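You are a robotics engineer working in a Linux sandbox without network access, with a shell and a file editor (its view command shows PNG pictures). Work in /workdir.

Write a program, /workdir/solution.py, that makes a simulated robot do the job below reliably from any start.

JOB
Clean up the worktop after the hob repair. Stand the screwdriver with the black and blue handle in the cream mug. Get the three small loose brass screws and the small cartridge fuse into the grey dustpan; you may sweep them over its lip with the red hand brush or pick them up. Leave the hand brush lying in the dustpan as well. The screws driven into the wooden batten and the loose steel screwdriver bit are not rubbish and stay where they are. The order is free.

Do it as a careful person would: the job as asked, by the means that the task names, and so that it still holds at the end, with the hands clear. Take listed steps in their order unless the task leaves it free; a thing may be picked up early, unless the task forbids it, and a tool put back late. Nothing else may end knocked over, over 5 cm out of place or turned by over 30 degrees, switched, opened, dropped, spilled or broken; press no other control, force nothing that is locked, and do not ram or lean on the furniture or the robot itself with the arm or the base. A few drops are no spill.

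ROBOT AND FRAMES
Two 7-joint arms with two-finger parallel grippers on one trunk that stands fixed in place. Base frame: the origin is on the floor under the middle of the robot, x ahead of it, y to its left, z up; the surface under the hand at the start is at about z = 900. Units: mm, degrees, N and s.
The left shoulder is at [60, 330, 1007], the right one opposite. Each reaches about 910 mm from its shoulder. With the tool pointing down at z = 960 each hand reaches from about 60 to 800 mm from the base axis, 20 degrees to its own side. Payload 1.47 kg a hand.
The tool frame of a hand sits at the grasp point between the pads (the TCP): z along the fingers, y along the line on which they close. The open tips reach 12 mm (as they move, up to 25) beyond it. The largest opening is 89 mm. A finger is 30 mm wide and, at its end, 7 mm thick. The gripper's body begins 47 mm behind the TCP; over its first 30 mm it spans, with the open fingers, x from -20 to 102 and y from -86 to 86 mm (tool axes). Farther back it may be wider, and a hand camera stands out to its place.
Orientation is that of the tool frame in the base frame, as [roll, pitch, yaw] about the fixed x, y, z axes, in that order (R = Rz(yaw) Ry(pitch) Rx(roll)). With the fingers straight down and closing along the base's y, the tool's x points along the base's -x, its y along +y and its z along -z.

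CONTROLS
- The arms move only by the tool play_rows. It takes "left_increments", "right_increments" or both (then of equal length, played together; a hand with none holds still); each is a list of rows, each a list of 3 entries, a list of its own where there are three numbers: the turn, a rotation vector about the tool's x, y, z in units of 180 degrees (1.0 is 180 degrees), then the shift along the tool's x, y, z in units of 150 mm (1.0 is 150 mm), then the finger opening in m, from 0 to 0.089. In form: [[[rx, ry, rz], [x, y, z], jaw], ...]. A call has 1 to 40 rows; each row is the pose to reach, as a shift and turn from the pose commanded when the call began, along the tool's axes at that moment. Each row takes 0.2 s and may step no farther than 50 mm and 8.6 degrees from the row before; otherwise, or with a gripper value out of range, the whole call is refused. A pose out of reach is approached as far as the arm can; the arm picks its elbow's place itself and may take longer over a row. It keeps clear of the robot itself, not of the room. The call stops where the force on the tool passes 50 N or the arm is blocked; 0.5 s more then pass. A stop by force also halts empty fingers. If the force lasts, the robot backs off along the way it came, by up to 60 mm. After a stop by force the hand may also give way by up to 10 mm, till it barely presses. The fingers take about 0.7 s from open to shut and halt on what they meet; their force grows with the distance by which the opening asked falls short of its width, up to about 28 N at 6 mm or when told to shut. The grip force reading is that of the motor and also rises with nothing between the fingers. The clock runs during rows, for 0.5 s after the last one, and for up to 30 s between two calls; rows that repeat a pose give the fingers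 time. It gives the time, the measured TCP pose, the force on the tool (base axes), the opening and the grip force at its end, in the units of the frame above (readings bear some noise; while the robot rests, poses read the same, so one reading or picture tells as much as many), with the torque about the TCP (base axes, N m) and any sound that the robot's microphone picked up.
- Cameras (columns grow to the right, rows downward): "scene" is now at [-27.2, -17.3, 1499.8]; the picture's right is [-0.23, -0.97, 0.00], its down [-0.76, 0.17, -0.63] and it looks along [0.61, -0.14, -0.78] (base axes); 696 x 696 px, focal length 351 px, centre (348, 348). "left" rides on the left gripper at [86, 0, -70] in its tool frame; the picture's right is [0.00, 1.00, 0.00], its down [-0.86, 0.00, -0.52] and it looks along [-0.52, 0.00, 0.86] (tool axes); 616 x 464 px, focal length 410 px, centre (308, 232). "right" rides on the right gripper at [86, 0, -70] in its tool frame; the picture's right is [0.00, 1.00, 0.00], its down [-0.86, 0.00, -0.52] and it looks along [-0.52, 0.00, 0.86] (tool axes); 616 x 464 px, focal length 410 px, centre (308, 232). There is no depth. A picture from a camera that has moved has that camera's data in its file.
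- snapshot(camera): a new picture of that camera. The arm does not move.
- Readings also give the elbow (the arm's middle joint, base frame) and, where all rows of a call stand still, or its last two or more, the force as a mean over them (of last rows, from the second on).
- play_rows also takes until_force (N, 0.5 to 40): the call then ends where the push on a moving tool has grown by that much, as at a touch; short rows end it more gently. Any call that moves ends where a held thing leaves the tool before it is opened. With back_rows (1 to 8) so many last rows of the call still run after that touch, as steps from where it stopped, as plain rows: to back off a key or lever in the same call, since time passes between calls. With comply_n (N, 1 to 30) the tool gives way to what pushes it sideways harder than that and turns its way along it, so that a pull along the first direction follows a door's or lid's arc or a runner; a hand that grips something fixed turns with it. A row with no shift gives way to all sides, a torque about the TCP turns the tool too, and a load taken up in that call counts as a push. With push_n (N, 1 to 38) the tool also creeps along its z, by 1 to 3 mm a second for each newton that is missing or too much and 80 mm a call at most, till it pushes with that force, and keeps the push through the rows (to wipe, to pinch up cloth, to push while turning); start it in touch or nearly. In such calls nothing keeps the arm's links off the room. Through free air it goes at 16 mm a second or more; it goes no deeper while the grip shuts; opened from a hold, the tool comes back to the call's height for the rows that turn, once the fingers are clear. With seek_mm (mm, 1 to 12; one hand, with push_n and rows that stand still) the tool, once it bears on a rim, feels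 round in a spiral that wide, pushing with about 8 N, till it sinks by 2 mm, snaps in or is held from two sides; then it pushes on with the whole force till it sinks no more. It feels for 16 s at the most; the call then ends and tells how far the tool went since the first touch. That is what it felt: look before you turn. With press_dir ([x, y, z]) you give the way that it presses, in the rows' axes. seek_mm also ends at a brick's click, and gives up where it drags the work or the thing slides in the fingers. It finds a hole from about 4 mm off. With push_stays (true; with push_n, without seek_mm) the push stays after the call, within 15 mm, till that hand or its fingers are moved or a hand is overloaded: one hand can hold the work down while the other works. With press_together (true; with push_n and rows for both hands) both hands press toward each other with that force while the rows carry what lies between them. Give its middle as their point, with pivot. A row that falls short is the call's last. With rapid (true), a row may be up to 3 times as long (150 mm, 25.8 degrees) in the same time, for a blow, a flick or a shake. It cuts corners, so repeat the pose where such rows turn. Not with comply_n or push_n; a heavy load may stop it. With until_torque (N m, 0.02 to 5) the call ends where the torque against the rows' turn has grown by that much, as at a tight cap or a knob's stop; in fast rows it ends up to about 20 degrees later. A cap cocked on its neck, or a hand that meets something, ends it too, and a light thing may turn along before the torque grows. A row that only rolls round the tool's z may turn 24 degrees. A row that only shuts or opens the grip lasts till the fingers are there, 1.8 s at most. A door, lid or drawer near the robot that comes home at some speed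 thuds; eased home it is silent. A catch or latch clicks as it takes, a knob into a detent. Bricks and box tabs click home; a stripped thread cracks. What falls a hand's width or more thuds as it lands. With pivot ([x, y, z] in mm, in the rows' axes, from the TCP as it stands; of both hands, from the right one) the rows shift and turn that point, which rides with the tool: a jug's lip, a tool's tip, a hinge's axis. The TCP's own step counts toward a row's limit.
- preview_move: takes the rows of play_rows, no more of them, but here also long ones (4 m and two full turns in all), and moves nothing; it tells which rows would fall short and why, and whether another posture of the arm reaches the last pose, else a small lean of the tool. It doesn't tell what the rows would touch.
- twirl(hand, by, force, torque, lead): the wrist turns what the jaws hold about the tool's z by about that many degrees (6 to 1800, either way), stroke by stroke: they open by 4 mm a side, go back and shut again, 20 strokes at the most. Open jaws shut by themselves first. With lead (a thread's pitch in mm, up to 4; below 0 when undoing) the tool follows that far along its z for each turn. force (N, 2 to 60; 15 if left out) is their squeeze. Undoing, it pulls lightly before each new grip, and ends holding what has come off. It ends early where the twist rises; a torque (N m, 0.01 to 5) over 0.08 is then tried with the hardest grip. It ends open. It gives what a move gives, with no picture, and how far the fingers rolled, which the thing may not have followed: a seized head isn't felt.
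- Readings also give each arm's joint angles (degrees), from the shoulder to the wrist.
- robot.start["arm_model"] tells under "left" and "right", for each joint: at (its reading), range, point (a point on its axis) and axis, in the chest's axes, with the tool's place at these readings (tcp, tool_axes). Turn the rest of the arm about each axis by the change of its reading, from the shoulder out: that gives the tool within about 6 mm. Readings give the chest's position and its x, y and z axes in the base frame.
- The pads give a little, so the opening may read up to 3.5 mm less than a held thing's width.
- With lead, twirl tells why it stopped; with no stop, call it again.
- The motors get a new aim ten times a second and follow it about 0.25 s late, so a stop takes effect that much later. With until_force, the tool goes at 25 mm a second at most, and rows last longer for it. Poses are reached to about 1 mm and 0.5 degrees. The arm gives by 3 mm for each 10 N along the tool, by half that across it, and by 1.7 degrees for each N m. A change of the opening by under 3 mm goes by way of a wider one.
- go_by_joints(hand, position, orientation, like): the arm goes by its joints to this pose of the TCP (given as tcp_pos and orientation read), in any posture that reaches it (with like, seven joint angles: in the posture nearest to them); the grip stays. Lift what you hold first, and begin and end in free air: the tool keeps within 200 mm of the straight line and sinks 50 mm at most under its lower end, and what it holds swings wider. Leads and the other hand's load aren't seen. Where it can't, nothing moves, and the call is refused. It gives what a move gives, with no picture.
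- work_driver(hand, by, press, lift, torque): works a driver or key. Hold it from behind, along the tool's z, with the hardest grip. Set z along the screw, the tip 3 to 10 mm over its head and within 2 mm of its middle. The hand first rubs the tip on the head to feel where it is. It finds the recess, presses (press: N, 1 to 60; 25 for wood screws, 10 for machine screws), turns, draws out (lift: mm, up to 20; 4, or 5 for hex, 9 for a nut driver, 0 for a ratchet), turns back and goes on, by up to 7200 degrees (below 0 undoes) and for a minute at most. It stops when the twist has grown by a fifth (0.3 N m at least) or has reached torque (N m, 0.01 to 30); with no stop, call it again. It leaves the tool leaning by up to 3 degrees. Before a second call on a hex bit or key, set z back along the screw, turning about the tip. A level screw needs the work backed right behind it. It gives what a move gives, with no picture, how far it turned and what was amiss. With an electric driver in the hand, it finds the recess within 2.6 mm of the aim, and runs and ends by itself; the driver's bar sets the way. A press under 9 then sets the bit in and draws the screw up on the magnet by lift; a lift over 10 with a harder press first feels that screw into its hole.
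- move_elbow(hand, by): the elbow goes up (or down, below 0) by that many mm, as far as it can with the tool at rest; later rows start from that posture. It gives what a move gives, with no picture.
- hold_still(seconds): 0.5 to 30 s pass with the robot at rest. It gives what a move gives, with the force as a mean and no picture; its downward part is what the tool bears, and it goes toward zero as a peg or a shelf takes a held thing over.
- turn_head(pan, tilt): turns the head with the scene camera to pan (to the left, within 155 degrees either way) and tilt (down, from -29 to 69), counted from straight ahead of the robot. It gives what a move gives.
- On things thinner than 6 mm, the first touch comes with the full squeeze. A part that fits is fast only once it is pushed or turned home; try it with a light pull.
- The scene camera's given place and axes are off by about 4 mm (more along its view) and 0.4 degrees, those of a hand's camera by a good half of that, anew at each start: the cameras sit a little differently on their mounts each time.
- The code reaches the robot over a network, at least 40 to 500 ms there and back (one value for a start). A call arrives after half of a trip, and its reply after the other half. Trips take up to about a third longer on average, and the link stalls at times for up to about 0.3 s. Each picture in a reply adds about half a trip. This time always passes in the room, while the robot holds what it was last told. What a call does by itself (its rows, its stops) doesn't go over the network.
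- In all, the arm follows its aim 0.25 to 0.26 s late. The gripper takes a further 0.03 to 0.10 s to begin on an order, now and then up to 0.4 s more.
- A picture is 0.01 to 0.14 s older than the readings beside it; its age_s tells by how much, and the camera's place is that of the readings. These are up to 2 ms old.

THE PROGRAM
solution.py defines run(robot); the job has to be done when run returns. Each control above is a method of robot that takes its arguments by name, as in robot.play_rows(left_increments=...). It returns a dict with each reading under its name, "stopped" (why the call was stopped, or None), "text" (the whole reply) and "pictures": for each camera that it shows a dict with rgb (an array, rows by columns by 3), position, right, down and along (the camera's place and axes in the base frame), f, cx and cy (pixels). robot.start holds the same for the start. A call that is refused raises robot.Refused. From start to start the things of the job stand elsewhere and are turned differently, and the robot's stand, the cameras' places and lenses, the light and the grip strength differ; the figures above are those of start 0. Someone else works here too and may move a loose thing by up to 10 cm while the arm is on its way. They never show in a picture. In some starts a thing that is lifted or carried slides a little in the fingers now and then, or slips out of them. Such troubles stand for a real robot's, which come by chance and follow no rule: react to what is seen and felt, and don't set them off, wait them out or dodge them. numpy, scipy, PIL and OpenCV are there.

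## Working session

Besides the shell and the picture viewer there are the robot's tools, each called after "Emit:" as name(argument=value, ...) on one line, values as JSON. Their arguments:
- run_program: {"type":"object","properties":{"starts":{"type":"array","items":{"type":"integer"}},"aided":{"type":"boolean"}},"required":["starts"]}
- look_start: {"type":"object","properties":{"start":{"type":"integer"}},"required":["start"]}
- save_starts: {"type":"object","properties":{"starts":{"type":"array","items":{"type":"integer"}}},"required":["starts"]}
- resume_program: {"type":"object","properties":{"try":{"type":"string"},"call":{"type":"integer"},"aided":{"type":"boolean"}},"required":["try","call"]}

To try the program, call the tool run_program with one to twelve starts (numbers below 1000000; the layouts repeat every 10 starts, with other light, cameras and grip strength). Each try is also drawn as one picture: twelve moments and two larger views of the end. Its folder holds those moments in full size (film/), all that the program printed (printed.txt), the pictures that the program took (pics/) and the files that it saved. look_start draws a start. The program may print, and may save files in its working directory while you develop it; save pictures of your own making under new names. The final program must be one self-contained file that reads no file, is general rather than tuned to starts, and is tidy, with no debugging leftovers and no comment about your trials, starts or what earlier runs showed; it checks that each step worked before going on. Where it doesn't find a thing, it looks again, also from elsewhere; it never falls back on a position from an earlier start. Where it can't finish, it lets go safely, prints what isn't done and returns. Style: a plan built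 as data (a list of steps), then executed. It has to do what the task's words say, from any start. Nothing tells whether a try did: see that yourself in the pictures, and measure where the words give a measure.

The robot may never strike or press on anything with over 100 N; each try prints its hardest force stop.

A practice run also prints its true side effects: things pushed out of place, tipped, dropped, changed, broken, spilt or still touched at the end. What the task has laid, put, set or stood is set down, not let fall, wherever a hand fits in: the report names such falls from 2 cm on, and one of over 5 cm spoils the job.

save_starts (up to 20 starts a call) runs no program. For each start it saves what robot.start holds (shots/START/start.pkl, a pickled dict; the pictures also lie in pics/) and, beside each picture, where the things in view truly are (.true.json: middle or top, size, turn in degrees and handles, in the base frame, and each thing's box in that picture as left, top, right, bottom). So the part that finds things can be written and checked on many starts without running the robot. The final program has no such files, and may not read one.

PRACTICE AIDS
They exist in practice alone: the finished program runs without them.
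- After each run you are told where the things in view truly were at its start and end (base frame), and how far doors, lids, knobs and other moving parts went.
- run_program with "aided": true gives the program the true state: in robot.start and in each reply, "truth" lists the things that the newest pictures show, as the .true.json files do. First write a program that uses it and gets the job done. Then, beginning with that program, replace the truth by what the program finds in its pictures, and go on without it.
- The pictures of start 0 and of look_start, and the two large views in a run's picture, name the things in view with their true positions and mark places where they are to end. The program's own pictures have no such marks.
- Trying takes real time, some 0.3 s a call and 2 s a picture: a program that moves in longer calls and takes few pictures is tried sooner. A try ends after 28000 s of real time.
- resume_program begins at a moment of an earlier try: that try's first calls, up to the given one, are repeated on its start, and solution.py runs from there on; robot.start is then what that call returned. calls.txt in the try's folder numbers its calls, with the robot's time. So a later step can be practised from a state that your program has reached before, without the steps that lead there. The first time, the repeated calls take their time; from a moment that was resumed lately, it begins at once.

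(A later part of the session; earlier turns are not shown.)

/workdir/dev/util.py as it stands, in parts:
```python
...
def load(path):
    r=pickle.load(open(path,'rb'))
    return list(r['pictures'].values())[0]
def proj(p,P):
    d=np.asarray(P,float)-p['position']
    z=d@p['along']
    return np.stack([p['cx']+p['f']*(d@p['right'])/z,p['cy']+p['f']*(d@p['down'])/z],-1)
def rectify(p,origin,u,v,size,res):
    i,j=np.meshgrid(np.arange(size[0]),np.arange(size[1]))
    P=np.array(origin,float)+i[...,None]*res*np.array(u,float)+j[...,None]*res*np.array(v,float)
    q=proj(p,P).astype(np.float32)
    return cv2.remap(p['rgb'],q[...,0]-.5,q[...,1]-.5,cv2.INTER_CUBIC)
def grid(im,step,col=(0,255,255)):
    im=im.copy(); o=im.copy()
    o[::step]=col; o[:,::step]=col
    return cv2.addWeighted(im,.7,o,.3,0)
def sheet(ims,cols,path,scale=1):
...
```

Emit:
run_program(starts=[1,2,3,4,5,6,7,8,9,10,11,13], aided=true)

```text
start 1: the program ran to its end; ended at 28 s after 16 calls; force stops 0; side effects: none; picture: runs/005_start1/film.png
truly, at the start (base frame, mm): bit screwdriver middle [622.0, 303.0, 914.0], turned 108.0 degrees; case screw middle [444.0, -106.0, 904.0], turned -50.0 degrees; dustpan middle [440.0, -428.0, 932.0], turned 90.0 degrees; case screw middle [505.0, -60.0, 904.0], turned -90.0 degrees; case screw middle [425.0, -20.0, 904.0], turned -90.0 degrees; 13 amp fuse middle [507.0, -140.0, 903.0], turned -90.0 degrees; hand brush middle [362.0, 61.0, 939.0], turned 86.0 degrees; mug middle [487.0, 131.0, 947.0], turned 17.0 degrees; black lead plug middle [673.0, 82.0, 943.0], turned -90.0 degrees; red lead plug middle [673.0, 58.0, 943.0], turned -90.0 degrees; black test lead middle [657.0, -48.0, 905.0]
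truly, at the end (base frame, mm): bit screwdriver middle [622.0, 303.0, 914.0], turned 108.0 degrees; dustpan middle [440.0, -428.0, 932.0], turned 90.0 degrees; hand brush middle [362.0, 61.0, 939.0], turned 86.0 degrees; flat bit middle [597.0, -503.0, 903.0], turned -50.0 degrees; left batten screw middle [605.0, -620.0, 932.0], turned -90.0 degrees; parts dish middle [735.0, -600.0, 918.0], turned -90.0 degrees; scorched heating element middle [681.0, -365.0, 914.0], turned -120.0 degrees; support batten middle [605.0, -730.0, 922.0], turned -90.0 degrees; black test probe middle [717.0, -184.0, 907.0], turned -90.0 degrees; red test probe middle [717.0, -160.0, 907.0], turned -90.0 degrees; spare small heating element middle [953.0, -482.0, 914.0], turned 170.0 degrees
truly, parts that move: meter dial turns from 0 (shut) to 165 (open) degrees: 0 at the start, 0 to 0 on the way, 0 at the end; top tool drawer slides from 0 (shut) to 420 (open) mm: 0 at the start, 0 to 0 on the way, 0 at the end

start 2: the program ran to its end; ended at 27 s after 16 calls; force stops 0; side effects: none; picture: runs/005_start2/film.png
truly, at the start (base frame, mm): bit screwdriver middle [572.0, 353.0, 914.0], turned 108.0 degrees; case screw middle [394.0, -57.0, 904.0], turned -50.0 degrees; dustpan middle [390.0, -378.0, 932.0], turned 90.0 degrees; case screw middle [455.0, -10.0, 904.0], turned -90.0 degrees; case screw middle [375.0, 30.0, 904.0], turned -90.0 degrees; 13 amp fuse middle [457.0, -90.0, 903.0], turned -90.0 degrees; hand brush middle [311.0, -29.0, 939.0], turned -98.0 degrees; mug middle [460.0, 166.0, 947.0], turned -104.0 degrees; black test lead middle [607.0, 2.0, 905.0]; black test probe middle [667.0, -134.0, 907.0], turned -90.0 degrees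; red test probe middle [667.0, -110.0, 907.0], turned -90.0 degrees; scorched heating element middle [631.0, -315.0, 914.0], turned -120.0 degrees; red test lead middle [642.0, 2.0, 905.0]; red lead plug middle [623.0, 108.0, 943.0], turned -90.0 degrees; black lead plug middle [623.0, 132.0, 943.0], turned -90.0 degrees
truly, at the end (base frame, mm): bit screwdriver middle [572.0, 353.0, 914.0], turned 108.0 degrees; dustpan middle [390.0, -378.0, 932.0], turned 90.0 degrees; hand brush middle [311.0, -29.0, 939.0], turned -98.0 degrees; flat bit middle [547.0, -453.0, 903.0], turned -50.0 degrees; left batten screw middle [555.0, -570.0, 932.0], turned -90.0 degrees; parts dish middle [685.0, -550.0, 918.0], turned -90.0 degrees; scorched heating element middle [631.0, -315.0, 914.0], turned -120.0 degrees; support batten middle [555.0, -680.0, 922.0], turned -90.0 degrees; black test probe middle [667.0, -134.0, 907.0], turned -90.0 degrees; red test probe middle [667.0, -110.0, 907.0], turned -90.0 degrees; spare small heating element middle [903.0, -432.0, 914.0], turned 170.0 degrees; small heating element middle [655.0, 515.0, 934.0], turned 80.0 degrees; mug middle [460.0, 166.0, 947.0], turned -104.0 degrees
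truly, parts that move: meter dial turns from 0 (shut) to 165 (open) degrees: 0 at the start, 0 to 0 on the way, 0 at the end; top tool drawer slides from 0 (shut) to 420 (open) mm: 0 at the start, 0 to 0 on the way, 0 at the end; second tool drawer slides from 0 (shut) to 420 (open) mm: 0 at the start, 0 to 0 on the way, 0 at the end

start 3: the program ran to its end; ended at 28 s after 16 calls; force stops 0; side effects: none; picture: runs/005_start3/film.png
truly, at the start (base frame, mm): bit screwdriver middle [672.0, 353.0, 914.0], turned 108.0 degrees; case screw middle [494.0, -57.0, 904.0], turned -50.0 degrees; dustpan middle [490.0, -378.0, 932.0], turned 90.0 degrees; case screw middle [555.0, -10.0, 904.0], turned -90.0 degrees; case screw middle [475.0, 30.0, 904.0], turned -90.0 degrees; 13 amp fuse middle [557.0, -90.0, 903.0], turned -90.0 degrees; hand brush middle [390.0, 91.0, 939.0], turned -90.0 degrees; mug middle [490.0, 111.0, 947.0], turned 85.0 degrees; red lead plug middle [723.0, 108.0, 943.0], turned -90.0 degrees; black lead plug middle [723.0, 132.0, 943.0], turned -90.0 degrees
truly, at the end (base frame, mm): bit screwdriver middle [672.0, 353.0, 914.0], turned 108.0 degrees; dustpan middle [490.0, -378.0, 932.0], turned 90.0 degrees; hand brush middle [390.0, 91.0, 939.0], turned -90.0 degrees; flat bit middle [647.0, -453.0, 903.0], turned -50.0 degrees; left batten screw middle [655.0, -570.0, 932.0], turned -90.0 degrees; parts dish middle [785.0, -550.0, 918.0], turned -90.0 degrees; scorched heating element middle [731.0, -315.0, 914.0], turned -120.0 degrees; support batten middle [655.0, -680.0, 922.0], turned -90.0 degrees; black test probe middle [767.0, -134.0, 907.0], turned -90.0 degrees; red test probe middle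 [767.0, -110.0, 907.0], turned -90.0 degrees; spare small heating element middle [1003.0, -432.0, 914.0], turned 170.0 degrees; spare battery release button middle [721.0, -882.0, 955.0], turned to -0.0 degrees (shut 0.0, open 14.0)
truly, parts that move: meter dial turns from 0 (shut) to 165 (open) degrees: 0 at the start, 0 to 0 on the way, 0 at the end; top tool drawer slides from 0 (shut) to 420 (open) mm: 0 at the start, 0 to 0 on the way, 0 at the end; second tool drawer slides from 0 (shut) to 420 (open) mm: 0 at the start, 0 to 0 on the way, 0 at the end; spare battery release button turns from 0 (shut) to 14 (open) degrees: -0 at the start, -0 to -0 on the way, -0 at the end

start 4: the program ran to its end; ended at 28 s after 16 calls; force stops 0; side effects: none; picture: runs/005_start4/film.png
truly, at the start (base frame, mm): bit screwdriver middle [622.0, 303.0, 914.0], turned 108.0 degrees; mug top [437.0, 111.0, 907.0], turned -49.0 degrees; case screw middle [444.0, -107.0, 904.0], turned -50.0 degrees; dustpan middle [440.0, -428.0, 932.0], turned 90.0 degrees; case screw middle [505.0, -60.0, 904.0], turned -90.0 degrees; case screw middle [425.0, -20.0, 904.0], turned -90.0 degrees; 13 amp fuse middle [507.0, -140.0, 903.0], turned -90.0 degrees; hand brush middle [340.0, 41.0, 939.0], turned -90.0 degrees; mug middle [449.0, 97.0, 947.0], turned -49.0 degrees
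truly, at the end (base frame, mm): bit screwdriver middle [622.0, 303.0, 914.0], turned 108.0 degrees; dustpan middle [440.0, -428.0, 932.0], turned 90.0 degrees; hand brush middle [340.0, 41.0, 939.0], turned -90.0 degrees; flat bit middle [597.0, -503.0, 903.0], turned -50.0 degrees; left batten screw middle [605.0, -620.0, 932.0], turned -90.0 degrees; parts dish middle [735.0, -600.0, 918.0], turned -90.0 degrees; scorched heating element middle [681.0, -365.0, 914.0], turned -120.0 degrees; support batten middle [605.0, -730.0, 922.0], turned -90.0 degrees; black test probe middle [717.0, -184.0, 907.0], turned -90.0 degrees; red test probe middle [717.0, -160.0, 907.0], turned -90.0 degrees; spare small heating element middle [953.0, -482.0, 914.0], turned 170.0 degrees
truly, parts that move: meter dial turns from 0 (shut) to 165 (open) degrees: 0 at the start, 0 to 0 on the way, 0 at the end; top tool drawer slides from 0 (shut) to 420 (open) mm: 0 at the start, 0 to 0 on the way, 0 at the end; second tool drawer slides from 0 (shut) to 420 (open) mm: 0 at the start, 0 to 0 on the way, 0 at the end

start 5: the program ran to its end; ended at 31 s after 16 calls; force stops 0; side effects: none; picture: runs/005_start5/film.png
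truly, at the start (base frame, mm): bit screwdriver middle [672.0, 253.0, 914.0], turned 108.0 degrees; case screw middle [494.0, -157.0, 904.0], turned -50.0 degrees; dustpan middle [490.0, -478.0, 932.0], turned 90.0 degrees; case screw middle [555.0, -110.0, 904.0], turned -90.0 degrees; case screw middle [475.0, -70.0, 904.0], turned -90.0 degrees; 13 amp fuse middle [557.0, -190.0, 903.0], turned -90.0 degrees; hand brush middle [379.0, 18.0, 939.0], turned -82.0 degrees; mug middle [538.0, 39.0, 947.0], turned -141.0 degrees
truly, at the end (base frame, mm): bit screwdriver middle [672.0, 253.0, 914.0], turned 108.0 degrees; dustpan middle [490.0, -478.0, 932.0], turned 90.0 degrees; hand brush middle [379.0, 18.0, 939.0], turned -82.0 degrees; flat bit middle [647.0, -553.0, 903.0], turned -50.0 degrees; left batten screw middle [655.0, -670.0, 932.0], turned -90.0 degrees; parts dish middle [785.0, -650.0, 918.0], turned -90.0 degrees; scorched heating element middle [731.0, -415.0, 914.0], turned -120.0 degrees; support batten middle [655.0, -780.0, 922.0], turned -90.0 degrees; black test probe middle [767.0, -234.0, 907.0], turned -90.0 degrees; red test probe middle [767.0, -210.0, 907.0], turned -90.0 degrees; spare small heating element middle [1003.0, -532.0, 914.0], turned 170.0 degrees
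truly, parts that move: meter dial turns from 0 (shut) to 165 (open) degrees: 0 at the start, 0 to 0 on the way, 0 at the end; top tool drawer slides from 0 (shut) to 420 (open) mm: 0 at the start, 0 to 0 on the way, 0 at the end; second tool drawer slides from 0 (shut) to 420 (open) mm: 0 at the start, 0 to 0 on the way, 0 at the end

start 6: the program ran to its end; ended at 27 s after 16 calls; force stops 0; side effects: none; picture: runs/005_start6/film.png
truly, at the start (base frame, mm): bit screwdriver middle [622.0, 253.0, 914.0], turned 108.0 degrees; mug top [461.0, 78.0, 907.0], turned -102.0 degrees; case screw middle [444.0, -157.0, 904.0], turned -50.0 degrees; dustpan middle [440.0, -478.0, 932.0], turned 90.0 degrees; case screw middle [505.0, -110.0, 904.0], turned -90.0 degrees; case screw middle [425.0, -70.0, 904.0], turned -90.0 degrees; 13 amp fuse middle [507.0, -190.0, 903.0], turned -90.0 degrees; hand brush middle [344.0, -30.0, 939.0], turned -80.0 degrees; mug middle [457.0, 60.0, 947.0], turned -102.0 degrees
truly, at the end (base frame, mm): bit screwdriver middle [622.0, 253.0, 914.0], turned 108.0 degrees; dustpan middle [440.0, -478.0, 932.0], turned 90.0 degrees; hand brush middle [344.0, -30.0, 939.0], turned -80.0 degrees; flat bit middle [597.0, -553.0, 903.0], turned -50.0 degrees; left batten screw middle [605.0, -670.0, 932.0], turned -90.0 degrees; parts dish middle [735.0, -650.0, 918.0], turned -90.0 degrees; scorched heating element middle [681.0, -415.0, 914.0], turned -120.0 degrees; support batten middle [605.0, -780.0, 922.0], turned -90.0 degrees; black test probe middle [717.0, -234.0, 907.0], turned -90.0 degrees; red test probe middle [717.0, -210.0, 907.0], turned -90.0 degrees; spare small heating element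 middle [953.0, -532.0, 914.0], turned 170.0 degrees
truly, parts that move: meter dial turns from 0 (shut) to 165 (open) degrees: 0 at the start, 0 to 0 on the way, 0 at the end; top tool drawer slides from 0 (shut) to 420 (open) mm: 0 at the start, 0 to 0 on the way, 0 at the end; second tool drawer slides from 0 (shut) to 420 (open) mm: 0 at the start, 0 to 0 on the way, 0 at the end

start 7: the program ran to its end; ended at 23 s after 16 calls; force stops 0; side effects: none; picture: runs/005_start7/film.png
truly, at the start (base frame, mm): bit screwdriver middle [622.0, 303.0, 914.0], turned 108.0 degrees; mug top [550.0, 133.0, 907.0], turned 176.0 degrees; case screw middle [444.0, -107.0, 904.0], turned -50.0 degrees; dustpan middle [440.0, -428.0, 932.0], turned 90.0 degrees; case screw middle [505.0, -60.0, 904.0], turned -90.0 degrees; case screw middle [425.0, -20.0, 904.0], turned -90.0 degrees; 13 amp fuse middle [507.0, -140.0, 903.0], turned -90.0 degrees; hand brush middle [334.0, -36.0, 939.0], turned -95.0 degrees; mug middle [532.0, 134.0, 947.0], turned 176.0 degrees; black lead plug middle [673.0, 82.0, 943.0], turned -90.0 degrees; red lead plug middle [673.0, 58.0, 943.0], turned -90.0 degrees; black test lead middle [657.0, -48.0, 905.0]; meter dial middle [728.0, 70.0, 939.0], turned to 0.0 degrees (shut 0.0, open 165.0); red test lead middle [692.0, -48.0, 905.0]; multimeter middle [740.0, 70.0, 919.0], turned -90.0 degrees
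truly, at the end (base frame, mm): bit screwdriver middle [622.0, 303.0, 914.0], turned 108.0 degrees; dustpan middle [440.0, -428.0, 932.0], turned 90.0 degrees; hand brush middle [334.0, -36.0, 939.0], turned -95.0 degrees; flat bit middle [597.0, -503.0, 903.0], turned -50.0 degrees; left batten screw middle [605.0, -620.0, 932.0], turned -90.0 degrees; parts dish middle [735.0, -600.0, 918.0], turned -90.0 degrees; scorched heating element middle [681.0, -365.0, 914.0], turned -120.0 degrees; support batten middle [605.0, -730.0, 922.0], turned -90.0 degrees; black test probe middle [717.0, -184.0, 907.0], turned -90.0 degrees; red test probe middle [717.0, -160.0, 907.0], turned -90.0 degrees; spare small heating element middle [953.0, -482.0, 914.0], turned 170.0 degrees
truly, parts that move: meter dial turns from 0 (shut) to 165 (open) degrees: 0 at the start, 0 to 0 on the way, 0 at the end; top tool drawer slides from 0 (shut) to 420 (open) mm: 0 at the start, 0 to 0 on the way, 0 at the end; second tool drawer slides from 0 (shut) to 420 (open) mm: 0 at the start, 0 to 0 on the way, 0 at the end

start 8: the program ran to its end; ended at 25 s after 16 calls; force stops 0; side effects: none; picture: runs/005_start8/film.png
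truly, at the start (base frame, mm): bit screwdriver middle [622.0, 303.0, 914.0], turned 108.0 degrees; mug top [490.0, 71.0, 907.0], turned 112.0 degrees; case screw middle [444.0, -106.0, 904.0], turned -50.0 degrees; dustpan middle [440.0, -428.0, 932.0], turned 90.0 degrees; case screw middle [505.0, -60.0, 904.0], turned -90.0 degrees; case screw middle [425.0, -20.0, 904.0], turned -90.0 degrees; 13 amp fuse middle [507.0, -140.0, 903.0], turned -90.0 degrees; hand brush middle [373.0, -2.0, 939.0], turned -92.0 degrees; front right outer spade middle [713.0, 566.0, 937.0], turned 80.0 degrees; large heating element middle [713.0, 748.0, 933.0], turned -53.0 degrees; front right black wire middle [735.0, 592.0, 930.0]; front right inner spade middle [737.0, 559.0, 936.0], turned 80.0 degrees; front right black wire middle [748.0, 588.0, 933.0]; front left black wire middle [762.0, 626.0, 926.0]; small heating element middle [705.0, 465.0, 934.0], turned 80.0 degrees; front left inner spade middle [771.0, 647.0, 932.0], turned -53.0 degrees
truly, at the end (base frame, mm): bit screwdriver middle [622.0, 303.0, 914.0], turned 108.0 degrees; dustpan middle [440.0, -428.0, 932.0], turned 90.0 degrees; hand brush middle [373.0, -2.0, 939.0], turned -92.0 degrees; flat bit middle [597.0, -503.0, 903.0], turned -50.0 degrees; left batten screw middle [605.0, -620.0, 932.0], turned -90.0 degrees; parts dish middle [735.0, -600.0, 918.0], turned -90.0 degrees; scorched heating element middle [681.0, -365.0, 914.0], turned -120.0 degrees; support batten middle [605.0, -730.0, 922.0], turned -90.0 degrees; black test probe middle [717.0, -184.0, 907.0], turned -90.0 degrees; red test probe middle [717.0, -160.0, 907.0], turned -90.0 degrees; spare small heating element middle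 [953.0, -482.0, 914.0], turned 170.0 degrees
truly, parts that move: meter dial turns from 0 (shut) to 165 (open) degrees: 0 at the start, 0 to 0 on the way, 0 at the end; top tool drawer slides from 0 (shut) to 420 (open) mm: 0 at the start, 0 to 0 on the way, 0 at the end

start 9: the program ran to its end; ended at 24 s after 16 calls; force stops 0; side effects: none; picture: runs/005_start9/film.png
truly, at the start (base frame, mm): bit screwdriver middle [672.0, 353.0, 914.0], turned 108.0 degrees; mug top [527.0, 104.0, 907.0], turned 143.0 degrees; case screw middle [494.0, -57.0, 904.0], turned -50.0 degrees; dustpan middle [490.0, -378.0, 932.0], turned 90.0 degrees; case screw middle [555.0, -10.0, 904.0], turned -90.0 degrees; case screw middle [475.0, 30.0, 904.0], turned -90.0 degrees; 13 amp fuse middle [557.0, -90.0, 903.0], turned -90.0 degrees; hand brush middle [397.0, 2.0, 939.0], turned -92.0 degrees; mug middle [513.0, 115.0, 947.0], turned 143.0 degrees
truly, at the end (base frame, mm): bit screwdriver middle [672.0, 353.0, 914.0], turned 108.0 degrees; dustpan middle [490.0, -378.0, 932.0], turned 90.0 degrees; hand brush middle [397.0, 2.0, 939.0], turned -92.0 degrees; flat bit middle [647.0, -453.0, 903.0], turned -50.0 degrees; left batten screw middle [655.0, -570.0, 932.0], turned -90.0 degrees; parts dish middle [785.0, -550.0, 918.0], turned -90.0 degrees; scorched heating element middle [731.0, -315.0, 914.0], turned -120.0 degrees; support batten middle [655.0, -680.0, 922.0], turned -90.0 degrees; black test probe middle [767.0, -134.0, 907.0], turned -90.0 degrees; red test probe middle [767.0, -110.0, 907.0], turned -90.0 degrees; spare small heating element middle [1003.0, -432.0, 914.0], turned 170.0 degrees; spare battery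 release button middle [721.0, -882.0, 955.0], turned to -0.0 degrees (shut 0.0, open 14.0)
truly, parts that move: meter dial turns from 0 (shut) to 165 (open) degrees: 0 at the start, 0 to 0 on the way, 0 at the end; top tool drawer slides from 0 (shut) to 420 (open) mm: 0 at the start, 0 to 0 on the way, 0 at the end; second tool drawer slides from 0 (shut) to 420 (open) mm: 0 at the start, 0 to 0 on the way, 0 at the end; spare battery release button turns from 0 (shut) to 14 (open) degrees: -0 at the start, -0 to -0 on the way, -0 at the end

start 10: the program ran to its end; ended at 25 s after 16 calls; force stops 0; side effects: none; picture: runs/005_start10/film.png
truly, at the start (base frame, mm): bit screwdriver middle [622.0, 303.0, 914.0], turned 108.0 degrees; mug top [503.0, 93.0, 907.0], turned -109.0 degrees; case screw middle [444.0, -106.0, 904.0], turned -50.0 degrees; dustpan middle [440.0, -428.0, 932.0], turned 90.0 degrees; case screw middle [505.0, -60.0, 904.0], turned -90.0 degrees; case screw middle [425.0, -20.0, 904.0], turned -90.0 degrees; 13 amp fuse middle [507.0, -140.0, 903.0], turned -90.0 degrees; hand brush middle [340.0, 41.0, 939.0], turned -90.0 degrees; mug middle [497.0, 76.0, 947.0], turned -109.0 degrees
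truly, at the end (base frame, mm): bit screwdriver middle [622.0, 303.0, 914.0], turned 108.0 degrees; mug top [503.0, 93.0, 907.0], turned -109.0 degrees; dustpan middle [440.0, -428.0, 932.0], turned 90.0 degrees; hand brush middle [340.0, 41.0, 939.0], turned -90.0 degrees; flat bit middle [597.0, -503.0, 903.0], turned -50.0 degrees; left batten screw middle [605.0, -620.0, 932.0], turned -90.0 degrees; parts dish middle [735.0, -600.0, 918.0], turned -90.0 degrees; scorched heating element middle [681.0, -365.0, 914.0], turned -120.0 degrees; support batten middle [605.0, -730.0, 922.0], turned -90.0 degrees; black test probe middle [717.0, -184.0, 907.0], turned -90.0 degrees; red test probe middle [717.0, -160.0, 907.0], turned -90.0 degrees; spare small heating element middle [953.0, -482.0, 914.0], turned 170.0 degrees; spare battery release button middle [671.0, -932.0, 955.0], turned to -0.0 degrees (shut 0.0, open 14.0)
truly, parts that move: meter dial turns from 0 (shut) to 165 (open) degrees: 0 at the start, 0 to 0 on the way, 0 at the end; top tool drawer slides from 0 (shut) to 420 (open) mm: 0 at the start, 0 to 0 on the way, 0 at the end; second tool drawer slides from 0 (shut) to 420 (open) mm: 0 at the start, 0 to 0 on the way, 0 at the end; spare battery release button turns from 0 (shut) to 14 (open) degrees: -0 at the start, -0 to -0 on the way, -0 at the end

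start 11: the program ran to its end; ended at 26 s after 16 calls; force stops 0; side effects: none; picture: runs/005_start11/film.png
truly, at the start (base frame, mm): bit screwdriver middle [622.0, 303.0, 914.0], turned 108.0 degrees; mug top [470.0, 126.0, 907.0], turned 17.0 degrees; case screw middle [444.0, -106.0, 904.0], turned -50.0 degrees; dustpan middle [440.0, -428.0, 932.0], turned 90.0 degrees; case screw middle [505.0, -60.0, 904.0], turned -90.0 degrees; case screw middle [425.0, -20.0, 904.0], turned -90.0 degrees; 13 amp fuse middle [507.0, -140.0, 903.0], turned -90.0 degrees; hand brush middle [362.0, 61.0, 939.0], turned 86.0 degrees; mug middle [487.0, 131.0, 947.0], turned 17.0 degrees; black lead plug middle [673.0, 82.0, 943.0], turned -90.0 degrees; red lead plug middle [673.0, 58.0, 943.0], turned -90.0 degrees; black test lead middle [657.0, -48.0, 905.0]; meter dial middle [728.0, 70.0, 939.0], turned to 0.0 degrees (shut 0.0, open 165.0)
truly, at the end (base frame, mm): bit screwdriver middle [622.0, 303.0, 914.0], turned 108.0 degrees; dustpan middle [440.0, -428.0, 932.0], turned 90.0 degrees; hand brush middle [362.0, 61.0, 939.0], turned 86.0 degrees; flat bit middle [597.0, -503.0, 903.0], turned -50.0 degrees; left batten screw middle [605.0, -620.0, 932.0], turned -90.0 degrees; parts dish middle [735.0, -600.0, 918.0], turned -90.0 degrees; scorched heating element middle [681.0, -365.0, 914.0], turned -120.0 degrees; support batten middle [605.0, -730.0, 922.0], turned -90.0 degrees; black test probe middle [717.0, -184.0, 907.0], turned -90.0 degrees; red test probe middle [717.0, -160.0, 907.0], turned -90.0 degrees; spare small heating element middle [953.0, -482.0, 914.0], turned 170.0 degrees
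truly, parts that move: meter dial turns from 0 (shut) to 165 (open) degrees: 0 at the start, 0 to 0 on the way, 0 at the end; top tool drawer slides from 0 (shut) to 420 (open) mm: 0 at the start, 0 to 0 on the way, 0 at the end; second tool drawer slides from 0 (shut) to 420 (open) mm: 0 at the start, 0 to 0 on the way, 0 at the end

start 13: the program ran to its end; ended at 26 s after 16 calls; force stops 0; side effects: none; picture: runs/005_start13/film.png
truly, at the start (base frame, mm): bit screwdriver middle [672.0, 353.0, 914.0], turned 108.0 degrees; case screw middle [494.0, -57.0, 904.0], turned -50.0 degrees; dustpan middle [490.0, -378.0, 932.0], turned 90.0 degrees; case screw middle [555.0, -10.0, 904.0], turned -90.0 degrees; case screw middle [475.0, 30.0, 904.0], turned -90.0 degrees; 13 amp fuse middle [557.0, -90.0, 903.0], turned -90.0 degrees; hand brush middle [390.0, 91.0, 939.0], turned -90.0 degrees; mug middle [490.0, 111.0, 947.0], turned 85.0 degrees
truly, at the end (base frame, mm): bit screwdriver middle [672.0, 353.0, 914.0], turned 108.0 degrees; dustpan middle [490.0, -378.0, 932.0], turned 90.0 degrees; hand brush middle [390.0, 91.0, 939.0], turned -90.0 degrees; flat bit middle [647.0, -453.0, 903.0], turned -50.0 degrees; left batten screw middle [655.0, -570.0, 932.0], turned -90.0 degrees; parts dish middle [785.0, -550.0, 918.0], turned -90.0 degrees; scorched heating element middle [731.0, -315.0, 914.0], turned -120.0 degrees; support batten middle [655.0, -680.0, 922.0], turned -90.0 degrees; black test probe middle [767.0, -134.0, 907.0], turned -90.0 degrees; red test probe middle [767.0, -110.0, 907.0], turned -90.0 degrees; spare small heating element middle [1003.0, -432.0, 914.0], turned 170.0 degrees; spare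 battery release button middle [721.0, -882.0, 955.0], turned to -0.0 degrees (shut 0.0, open 14.0)
truly, parts that move: meter dial turns from 0 (shut) to 165 (open) degrees: 0 at the start, 0 to 0 on the way, 0 at the end; top tool drawer slides from 0 (shut) to 420 (open) mm: 0 at the start, 0 to 0 on the way, 0 at the end; second tool drawer slides from 0 (shut) to 420 (open) mm: 0 at the start, 0 to 0 on the way, 0 at the end; spare battery release button turns from 0 (shut) to 14 (open) degrees: -0 at the start, -0 to -0 on the way, -0 at the end
```

```bash
cd /workdir && cat >> dev/util.py <<'E'
def truth_of(d):
    import glob
    T={}
    for f in glob.glob(d+'/*.pkl'):
        for t in pickle.load(open(f,'rb')).get('truth',[]):
            if 'centre' in t: T.setdefault(t['name'],{})[tuple(np.round(np.array(t['centre'])/8))]=t
    return {k:list(v.values()) for k,v in T.items()}
def uv(a): return np.array([np.cos(np.radians(a)),np.sin(np.radians(a)),0])
E
python3 - <<'E'
import sys,glob; sys.path.insert(0,'dev')
from util import *
np.set_printoptions(precision=2,suppress=True,linewidth=200)
def col(p,P,r=2):
    u,v=proj(p,P).astype(int)
    return np.median(p['rgb'][v-r:v+r+1,u-r:u+r+1].reshape(-1,3),0)+0.
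def feat(c,w):
    c=c/w
    return np.array([c.mean(),np.log(c[0]/c[1]),np.log((c[0]+c[1])/2/c[2])])
ims=[]
for s in [1,2,3,4,5,6,7,8,9,10,11,13]:
    d=f'runs/005_start{s}'; T=truth_of(d)
    mid=load(d+'/s_mid.pkl'); rt=load(d+'/s_right.pkl'); dv=load(d+'/c_drv.pkl')
    f=np.array(T['13 amp fuse'][0]['centre']); 
    w=col(mid,f+[-30,-50,0],6)
    b=T['hand brush'][0]; m=T['mug'][0]; pan=np.array(T['dustpan'][0]['centre']); dr=np.array(T['bit screwdriver'][0]['centre'])
    mc=np.array(m['centre'])-19*uv(m['yaw'])
    w2=col(rt,pan+[0,200,-32],6); w3=col(dv,dr+[0,-70,-14],6)
    print(s,w,w2,w3,'red',feat(col(mid,np.array(b['centre'])+60*uv(b['yaw'])+[0,0,30]),w),'rim',feat(col(mid,mc+[37,0,48],0),w),'in',feat(col(mid,mc+[0,25,10],1),w),
      'lip',feat(col(rt,pan+[0,150,-30]),w2),'floor',feat(col(rt,pan+[15,80,-30]),w2),'blk',feat(col(dv,dr-25*uv(18)+[0,0,14]),w3),'blue',feat(col(dv,dr+15*uv(18)+[0,0,12]),w3))
    h=load(d+'/h_fuse.pkl'); hb=load(d+'/h_bit.pkl')
    row=[rectify(q,P+[20,20,0],[0,-1,0],[-1,0,0],(100,100),.4) for q,P in ((mid,f),(h,f),(mid,f+[-63,34,1]),(h,f+[-2,80,1]),(rt,f+[90,-363,0]),(hb,f+[90,-363,0]))]
    ims.append(np.vstack(row))
sheet(ims,12,'dev/v.png')
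E
```

```text
1 [134. 135. 140.] [159. 160. 166.] [137. 134. 134.] red [0.22 0.01 0.01] rim [0.92 0.03 0.21] in [0.43 0.09 0.34] lip [ 0.3  -0.04 -0.02] floor [ 0.66 -0.03 -0.03] blk [ 0.16 -0.02 -0.01] blue [ 0.34 -0.1  -0.32]
2 [160. 157. 161.] [135. 132. 134.] [171. 159. 155.] red [0.46 1.24 0.88] rim [0.82 0.04 0.21] in [0.46 0.07 0.33] lip [ 0.15 -0.02 -0.04] floor [ 0.73 -0.04 -0.02] blk [ 0.18 -0.01 -0.03] blue [ 0.32 -0.09 -0.35]
3 [153. 159. 171.] [168. 174. 184.] [139. 136. 139.] red [0.65 0.69 0.5 ] rim [1.08 0.04 0.17] in [0.35 0.09 0.32] lip [ 0.29 -0.03 -0.03] floor [ 0.67 -0.03 -0.02] blk [ 0.15 -0.02 -0.04] blue [ 0.29 -0.11 -0.4 ]
4 [152. 161. 165.] [166. 174. 176.] [135. 122. 114.] red [0.61 0.87 0.62] rim [1.12 0.04 0.18] in [0.4  0.06 0.32] lip [ 0.3  -0.03 -0.  ] floor [ 0.65 -0.03 -0.02] blk [0.12 0.02 0.01] blue [ 0.23 -0.14 -0.4 ]
5 [179. 170. 164.] [193. 184. 175.] [106. 128. 141.] red [0.5  1.06 0.77] rim [0.93 0.   0.02] in [0.39 0.06 0.32] lip [ 0.3  -0.01 -0.  ] floor [ 0.65 -0.03 -0.03] blk [ 0.14 -0.19 -0.14] blue [ 0.27 -0.17 -0.36]
6 [155. 151. 149.] [175. 169. 164.] [160. 156. 153.] red [0.5  1.23 0.88] rim [0.94 0.04 0.21] in [0.34 0.09 0.35] lip [ 0.3   0.   -0.01] floor [ 0.63 -0.02 -0.01] blk [ 0.16 -0.03  0.01] blue [ 0.27 -0.14 -0.44]
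7 [133. 129. 129.] [151. 147. 147.] [162. 158. 157.] red [0.5  1.27 0.89] rim [ 1.02 -0.    0.01] in [0.52 0.09 0.34] lip [ 0.29 -0.   -0.  ] floor [ 0.66 -0.03 -0.01] blk [ 0.16 -0.03 -0.02] blue [ 0.25 -0.14 -0.39]
8 [155. 155. 157.] [162. 160. 160.] [151. 155. 150.] red [0.49 1.13 0.82] rim [1.11 0.03 0.17] in [0.45 0.05 0.3 ] lip [ 0.29 -0.01 -0.03] floor [ 0.66 -0.04 -0.03] blk [ 0.16 -0.06 -0.02] blue [ 0.26 -0.15 -0.36]
9 [174. 172. 179.] [207. 203. 211.] [145. 148. 159.] red [0.51 1.08 0.72] rim [1.29 0.03 0.14] in [0.39 0.08 0.35] lip [ 0.32 -0.02 -0.02] floor [ 0.68 -0.01 -0.03] blk [ 0.17 -0.06 -0.07] blue [ 0.32 -0.13 -0.36]
10 [141. 140. 148.] [174. 173. 182.] [186. 187. 201.] red [0.59 1.01 0.66] rim [0.87 0.03 0.2 ] in [0.5  0.08 0.31] lip [ 0.29 -0.05 -0.03] floor [ 0.66 -0.04 -0.04] blk [ 0.19 -0.05 -0.06] blue [ 0.33 -0.11 -0.36]
11 [170. 168. 168.] [162. 160. 160.] [167. 167. 171.] red [0.23 0.01 0.03] rim [0.69 0.04 0.24] in [0.43 0.08 0.32] lip [ 0.29 -0.03 -0.04] floor [ 0.65 -0.03 -0.03] blk [ 0.17 -0.04 -0.06] blue [ 0.3  -0.12 -0.35]
13 [166. 168. 173.] [181. 182. 187.] [157. 158. 168.] red [0.72 0.64 0.4 ] rim [1.17 0.04 0.15] in [0.39 0.08 0.35] lip [ 0.29 -0.03 -0.03] floor [ 0.67 -0.03 -0.03] blk [ 0.17 -0.03 -0.06] blue [ 0.29 -0.12 -0.35]
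```

View /workdir/dev/v.png

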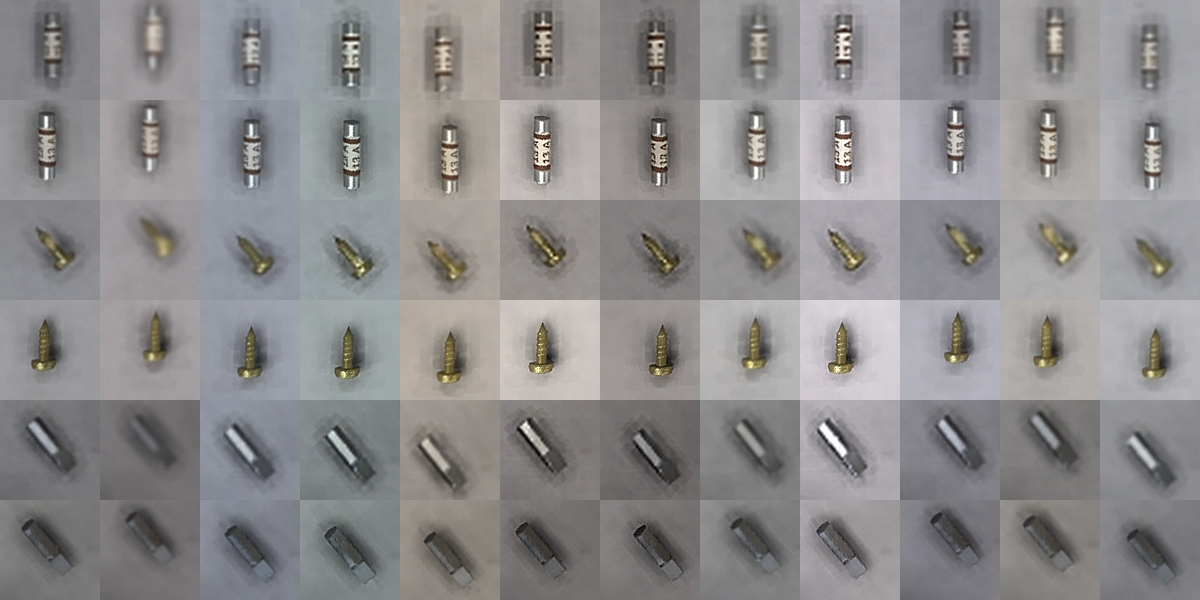

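```bash
cd /workdir && python3 - <<'E'
import sys,glob; sys.path.insert(0,'dev')
from util import *
sheet([load(f'runs/005_start{s}/{n}.pkl')['rgb'] for s,n in [(5,'c_drv'),(4,'c_drv'),(2,'s_left'),(2,'s_mid'),(3,'s_mid'),(1,'s_mid'),(2,'s_right'),(5,'s_right'),(8,'c_small')]],3,'dev/v.png',.66)
E
```

```text
(no output)
```

View /workdir/dev/v.png

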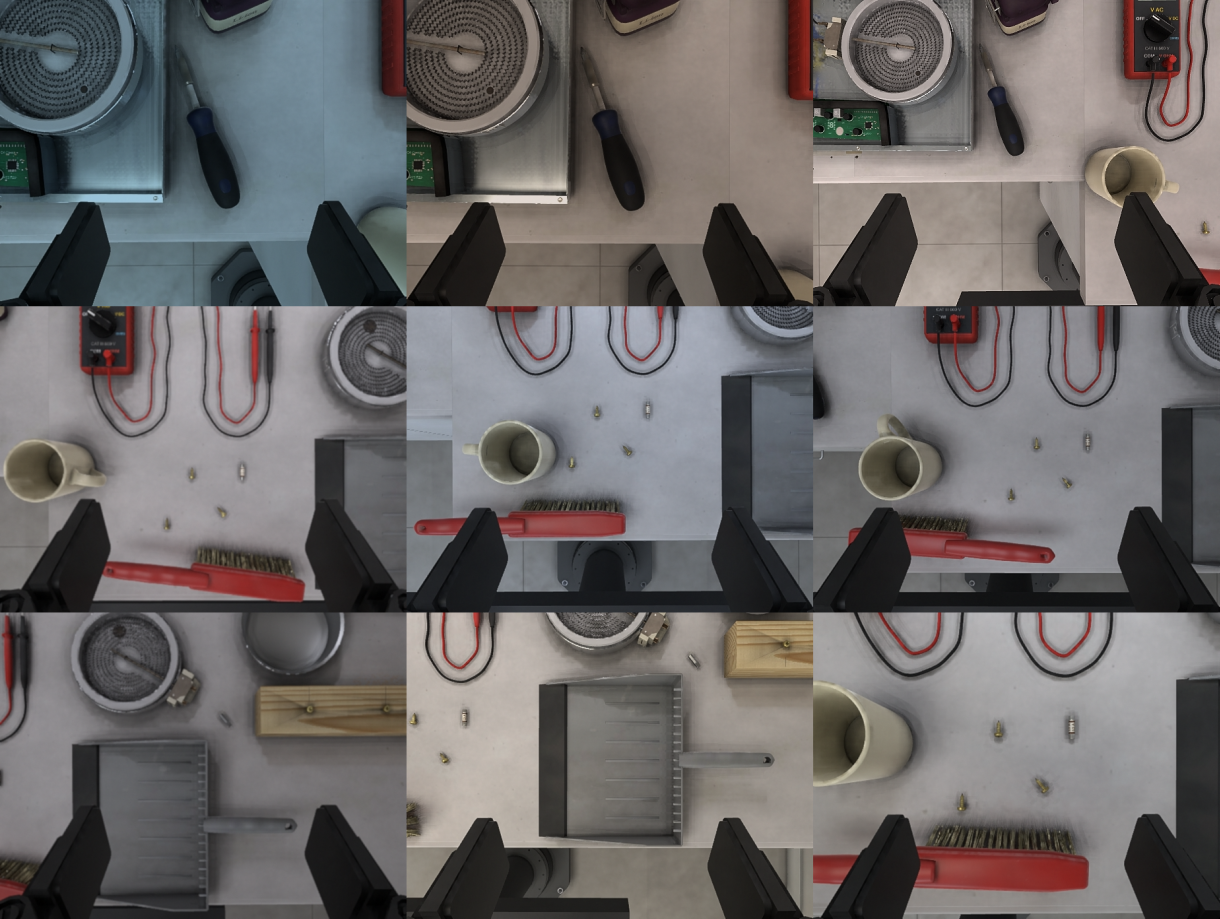

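```bash
cd /workdir && python3 - <<'E'
import sys,glob; sys.path.insert(0,'dev')
from util import *
np.set_printoptions(precision=2,suppress=True,linewidth=200)
def cast(rgb):
    x=cv2.resize(rgb,None,fx=.25,fy=.25,interpolation=cv2.INTER_AREA).reshape(-1,3).astype(float)+1
    l=x.mean(1); m=(l>np.percentile(l,50))&(l<np.percentile(l,98))
    return np.median(np.log(x[m][:,[0,2]]/x[m][:,[1]]),0), np.percentile(l,80)
for s in [1,2,4,5,6,9]:
    for cam in ('left','right'):
        print(s,cam,' '.join(f"{c}{l:.0f}" for c,l in (cast(np.array(Image.open(f).convert('RGB'))) for f in sorted(glob.glob(f'runs/005_start{s}/pics/*_{cam}.png')))))
im=load('runs/005_start5/c_drv.pkl')['rgb']
for v in (20,120,230,330):
    print([tuple(np.median(im[v:v+10,u:u+10].reshape(-1,3),0).astype(int).tolist()) for u in (20,150,400,470,540)])
E
```

```text
1 left [ 0.02 -0.01]138 [ 0.02 -0.01]129 [ 0.02 -0.01]144
1 right [0.   0.03]147 [0.   0.04]141 [0.   0.04]163 [0.   0.01]154 [0.   0.03]132 [0. 0.]119
2 left [ 0.08 -0.03]159 [ 0.07 -0.03]162 [ 0.07 -0.03]166
2 right [0.03 0.02]155 [0.03 0.02]158 [0.02 0.02]165 [0.03 0.01]161 [0.02 0.02]118 [0.03 0.02]113
4 left [ 0.1  -0.07]120 [ 0.1  -0.09]123 [ 0.1  -0.07]130
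4 right [-0.05  0.02]165 [-0.05  0.02]164 [-0.05  0.02]150 [-0.06  0.01]161 [-0.05  0.02]140 [-0.05  0.01]129
5 left [-0.19  0.1 ]124 [-0.19  0.07]118 [-0.19  0.09]129
5 right [ 0.05 -0.05]177 [ 0.05 -0.05]166 [ 0.05 -0.04]184 [ 0.04 -0.05]172 [ 0.05 -0.05]171 [ 0.05 -0.06]135
6 left [ 0.02 -0.02]136 [ 0.03 -0.04]139 [ 0.03 -0.02]165
6 right [ 0.03 -0.02]155 [ 0.04 -0.03]155 [ 0.04 -0.03]184 [ 0.03 -0.02]188 [ 0.03 -0.02]153 [ 0.03 -0.02]112
9 left [-0.05  0.07]151 [-0.02  0.07]171 [-0.03  0.07]161
9 right [0.02 0.04]187 [0.02 0.04]180 [0.02 0.04]197 [0.03 0.03]200 [0.02 0.03]173 [0.03 0.02]155
[(52, 63, 69), (63, 78, 85), (86, 104, 113), (117, 140, 154), (96, 114, 126)]
[(56, 67, 73), (60, 74, 82), (113, 136, 149), (116, 139, 154), (100, 119, 130)]
[(21, 58, 43), (85, 110, 121), (108, 130, 144), (108, 131, 144), (115, 137, 151)]
[(110, 132, 141), (25, 33, 36), (113, 136, 149), (111, 133, 147), (49, 59, 59)]
```

Emit:
save_starts(starts=[20,21,22,23,24,25,26,27,28,29,30,31,32,33,34,35,36,37,38,39])

```text
shots/20: start.pkl, pics/000_scene.true.json, pics/000_right.true.json, pics/000_left.true.json
shots/21: start.pkl, pics/000_scene.true.json, pics/000_right.true.json, pics/000_left.true.json
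shots/22: start.pkl, pics/000_scene.true.json, pics/000_right.true.json, pics/000_left.true.json
shots/23: start.pkl, pics/000_scene.true.json, pics/000_right.true.json, pics/000_left.true.json
shots/24: start.pkl, pics/000_scene.true.json, pics/000_right.true.json, pics/000_left.true.json
shots/25: start.pkl, pics/000_scene.true.json, pics/000_right.true.json, pics/000_left.true.json
shots/26: start.pkl, pics/000_scene.true.json, pics/000_right.true.json, pics/000_left.true.json
shots/27: start.pkl, pics/000_scene.true.json, pics/000_right.true.json, pics/000_left.true.json
shots/28: start.pkl, pics/000_scene.true.json, pics/000_right.true.json, pics/000_left.true.json
shots/29: start.pkl, pics/000_scene.true.json, pics/000_right.true.json, pics/000_left.true.json
shots/30: start.pkl, pics/000_scene.true.json, pics/000_right.true.json, pics/000_left.true.json
shots/31: start.pkl, pics/000_scene.true.json, pics/000_right.true.json, pics/000_left.true.json
shots/32: start.pkl, pics/000_scene.true.json, pics/000_right.true.json, pics/000_left.true.json
shots/33: start.pkl, pics/000_scene.true.json, pics/000_right.true.json, pics/000_left.true.json
shots/34: start.pkl, pics/000_scene.true.json, pics/000_right.true.json, pics/000_left.true.json
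shots/35: start.pkl, pics/000_scene.true.json, pics/000_right.true.json, pics/000_left.true.json
shots/36: start.pkl, pics/000_scene.true.json, pics/000_right.true.json, pics/000_left.true.json
shots/37: start.pkl, pics/000_scene.true.json, pics/000_right.true.json, pics/000_left.true.json
shots/38: start.pkl, pics/000_scene.true.json, pics/000_right.true.json, pics/000_left.true.json
shots/39: start.pkl, pics/000_scene.true.json, pics/000_right.true.json, pics/000_left.true.json
```

```bash
cd /workdir && python3 - <<'E'
import sys,glob; sys.path.insert(0,'dev')
from util import *
np.set_printoptions(precision=2,suppress=True,linewidth=200)
rows=[]
for s in range(40):
    st=pickle.load(open(f'shots/{s}/start.pkl','rb'))
    for cam in ('left','right','scene'):
        rgb=st['pictures'][cam]['rgb']
        x=cv2.resize(rgb,None,fx=.25,fy=.25,interpolation=cv2.INTER_AREA).reshape(-1,3).astype(float)+1
        l=x.mean(1); m=(l>np.percentile(l,50))&(l<np.percentile(l,98))
        c=np.median(np.log(x[m][:,[0,2]]/x[m][:,[1]]),0)
        g=rgb.astype(np.float32); hp=np.abs(g-cv2.GaussianBlur(g,(0,0),1.5))
        ch=g[...,0]-g[...,2]
        rows.append((s,cam,c[0],c[1],np.percentile(l,80),np.percentile(l,2),np.median(hp),np.percentile(hp,99),np.median(np.abs(ch-cv2.GaussianBlur(ch,(0,0),3)))))
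for k,n in enumerate(['r','b','l80','l2','noise','sharp','cnoise']):
    for grp in (('left','right'),('scene',)):
        rs=sorted([r for r in rows if r[1] in grp],key=lambda r:r[k+2])
        print(n,[(r[0],r[1][0],round(float(r[k+2]),2)) for r in rs[:3]+[rs[len(rs)//2]]+rs[-3:]])
E
```

```text
r [(5, 'l', -0.19), (4, 'r', -0.05), (9, 'l', -0.05), (2, 'r', 0.03), (21, 'l', 0.08), (32, 'l', 0.09), (4, 'l', 0.1)]
r [(11, 's', -0.08), (19, 's', -0.04), (9, 's', -0.03), (21, 's', 0.02), (33, 's', 0.06), (35, 's', 0.07), (14, 's', 0.09)]
b [(24, 'l', -0.07), (32, 'l', -0.07), (4, 'l', -0.07), (28, 'l', -0.01), (10, 'l', 0.07), (9, 'l', 0.07), (5, 'l', 0.1)]
b [(33, 's', -0.08), (14, 's', -0.08), (24, 's', -0.06), (20, 's', -0.02), (25, 's', 0.02), (11, 's', 0.06), (9, 's', 0.07)]
l80 [(4, 'l', 120.33), (26, 'r', 123.0), (5, 'l', 123.67), (23, 'r', 157.33), (21, 'r', 193.0), (24, 'r', 193.33), (10, 'l', 198.33)]
l80 [(5, 's', 141.67), (4, 's', 152.67), (36, 's', 153.33), (31, 's', 173.0), (14, 's', 196.0), (11, 's', 197.0), (24, 's', 203.67)]
l2 [(3, 'l', 19.33), (1, 'l', 20.0), (4, 'l', 20.0), (17, 'l', 29.0), (10, 'l', 37.33), (21, 'r', 40.33), (24, 'r', 41.0)]
l2 [(4, 's', 31.33), (27, 's', 31.33), (5, 's', 32.0), (3, 's', 37.67), (24, 's', 46.33), (14, 's', 47.33), (11, 's', 48.0)]
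noise [(2, 'r', 0.74), (9, 'l', 0.75), (6, 'l', 0.75), (31, 'r', 0.88), (20, 'l', 1.13), (24, 'l', 1.17), (10, 'l', 1.19)]
noise [(3, 's', 0.91), (2, 's', 0.93), (5, 's', 0.94), (11, 's', 1.06), (27, 's', 1.25), (24, 's', 1.27), (15, 's', 1.28)]
sharp [(6, 'l', 15.04), (2, 'r', 16.69), (9, 'l', 18.65), (31, 'r', 32.53), (9, 'r', 61.07), (6, 'r', 61.88), (2, 'l', 61.93)]
sharp [(5, 's', 47.09), (2, 's', 47.42), (8, 's', 50.34), (9, 's', 67.26), (27, 's', 95.35), (35, 's', 97.45), (15, 's', 99.89)]
cnoise [(2, 'r', 0.52), (11, 'r', 0.52), (31, 'r', 0.52), (9, 'l', 0.58), (10, 'l', 0.67), (5, 'l', 0.68), (24, 'l', 0.71)]
cnoise [(10, 's', 0.56), (30, 's', 0.56), (12, 's', 0.56), (8, 's', 0.6), (11, 's', 0.69), (14, 's', 0.72), (24, 's', 0.79)]
```

```bash
cd /workdir && python3 - <<'E'
import sys,glob,json; sys.path.insert(0,'dev')
from util import *
d='runs/004_start0/'
p=load(d+'brushpan.pkl')
a=rectify(p,[310,-190,925],[1,0,0],[0,-1,0],(620,220),.5)
p=load('runs/003_start0/brush400.pkl')
b=rectify(p,[385,-114,968],[0,1,0],[-1,0,0],(620,180),.5)
p=load('runs/002_start0/drv260.pkl')
c=rectify(p,np.array([622,303,915])-100*uv(18)+30*uv(108),uv(18),-uv(108),(620,180),1/3)
p=load('runs/002_start0/mug330.pkl')
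e=rectify(p,np.array([503,93,990])-50*uv(-109)+50*uv(-19),uv(-109),-uv(-19),(300,200),.5)
st=pickle.load(open('shots/8/start.pkl','rb'))['pictures']['scene']
f=rectify(st,[373-18,-2-155,1000],[0,1,0],[0,0,-1],(620,220),.5)
p=load('runs/003_start0/brushside.pkl')
g=rectify(p,np.array([503,93,1005])-50*uv(-109),uv(-109),[0,0,-1],(300,220),.5)
p=load('runs/003_start0/panside.pkl')
h=rectify(p,[562,-240,980],[0,-1,0],[0,0,-1],(620,180),.5)
sheet([grid(a,20),grid(f,20),grid(b,20),grid(c,30),np.hstack([grid(e,20),grid(g,20)[:200]]),grid(h,20)],2,'dev/v.png')
E
```

```text
(no output)
```

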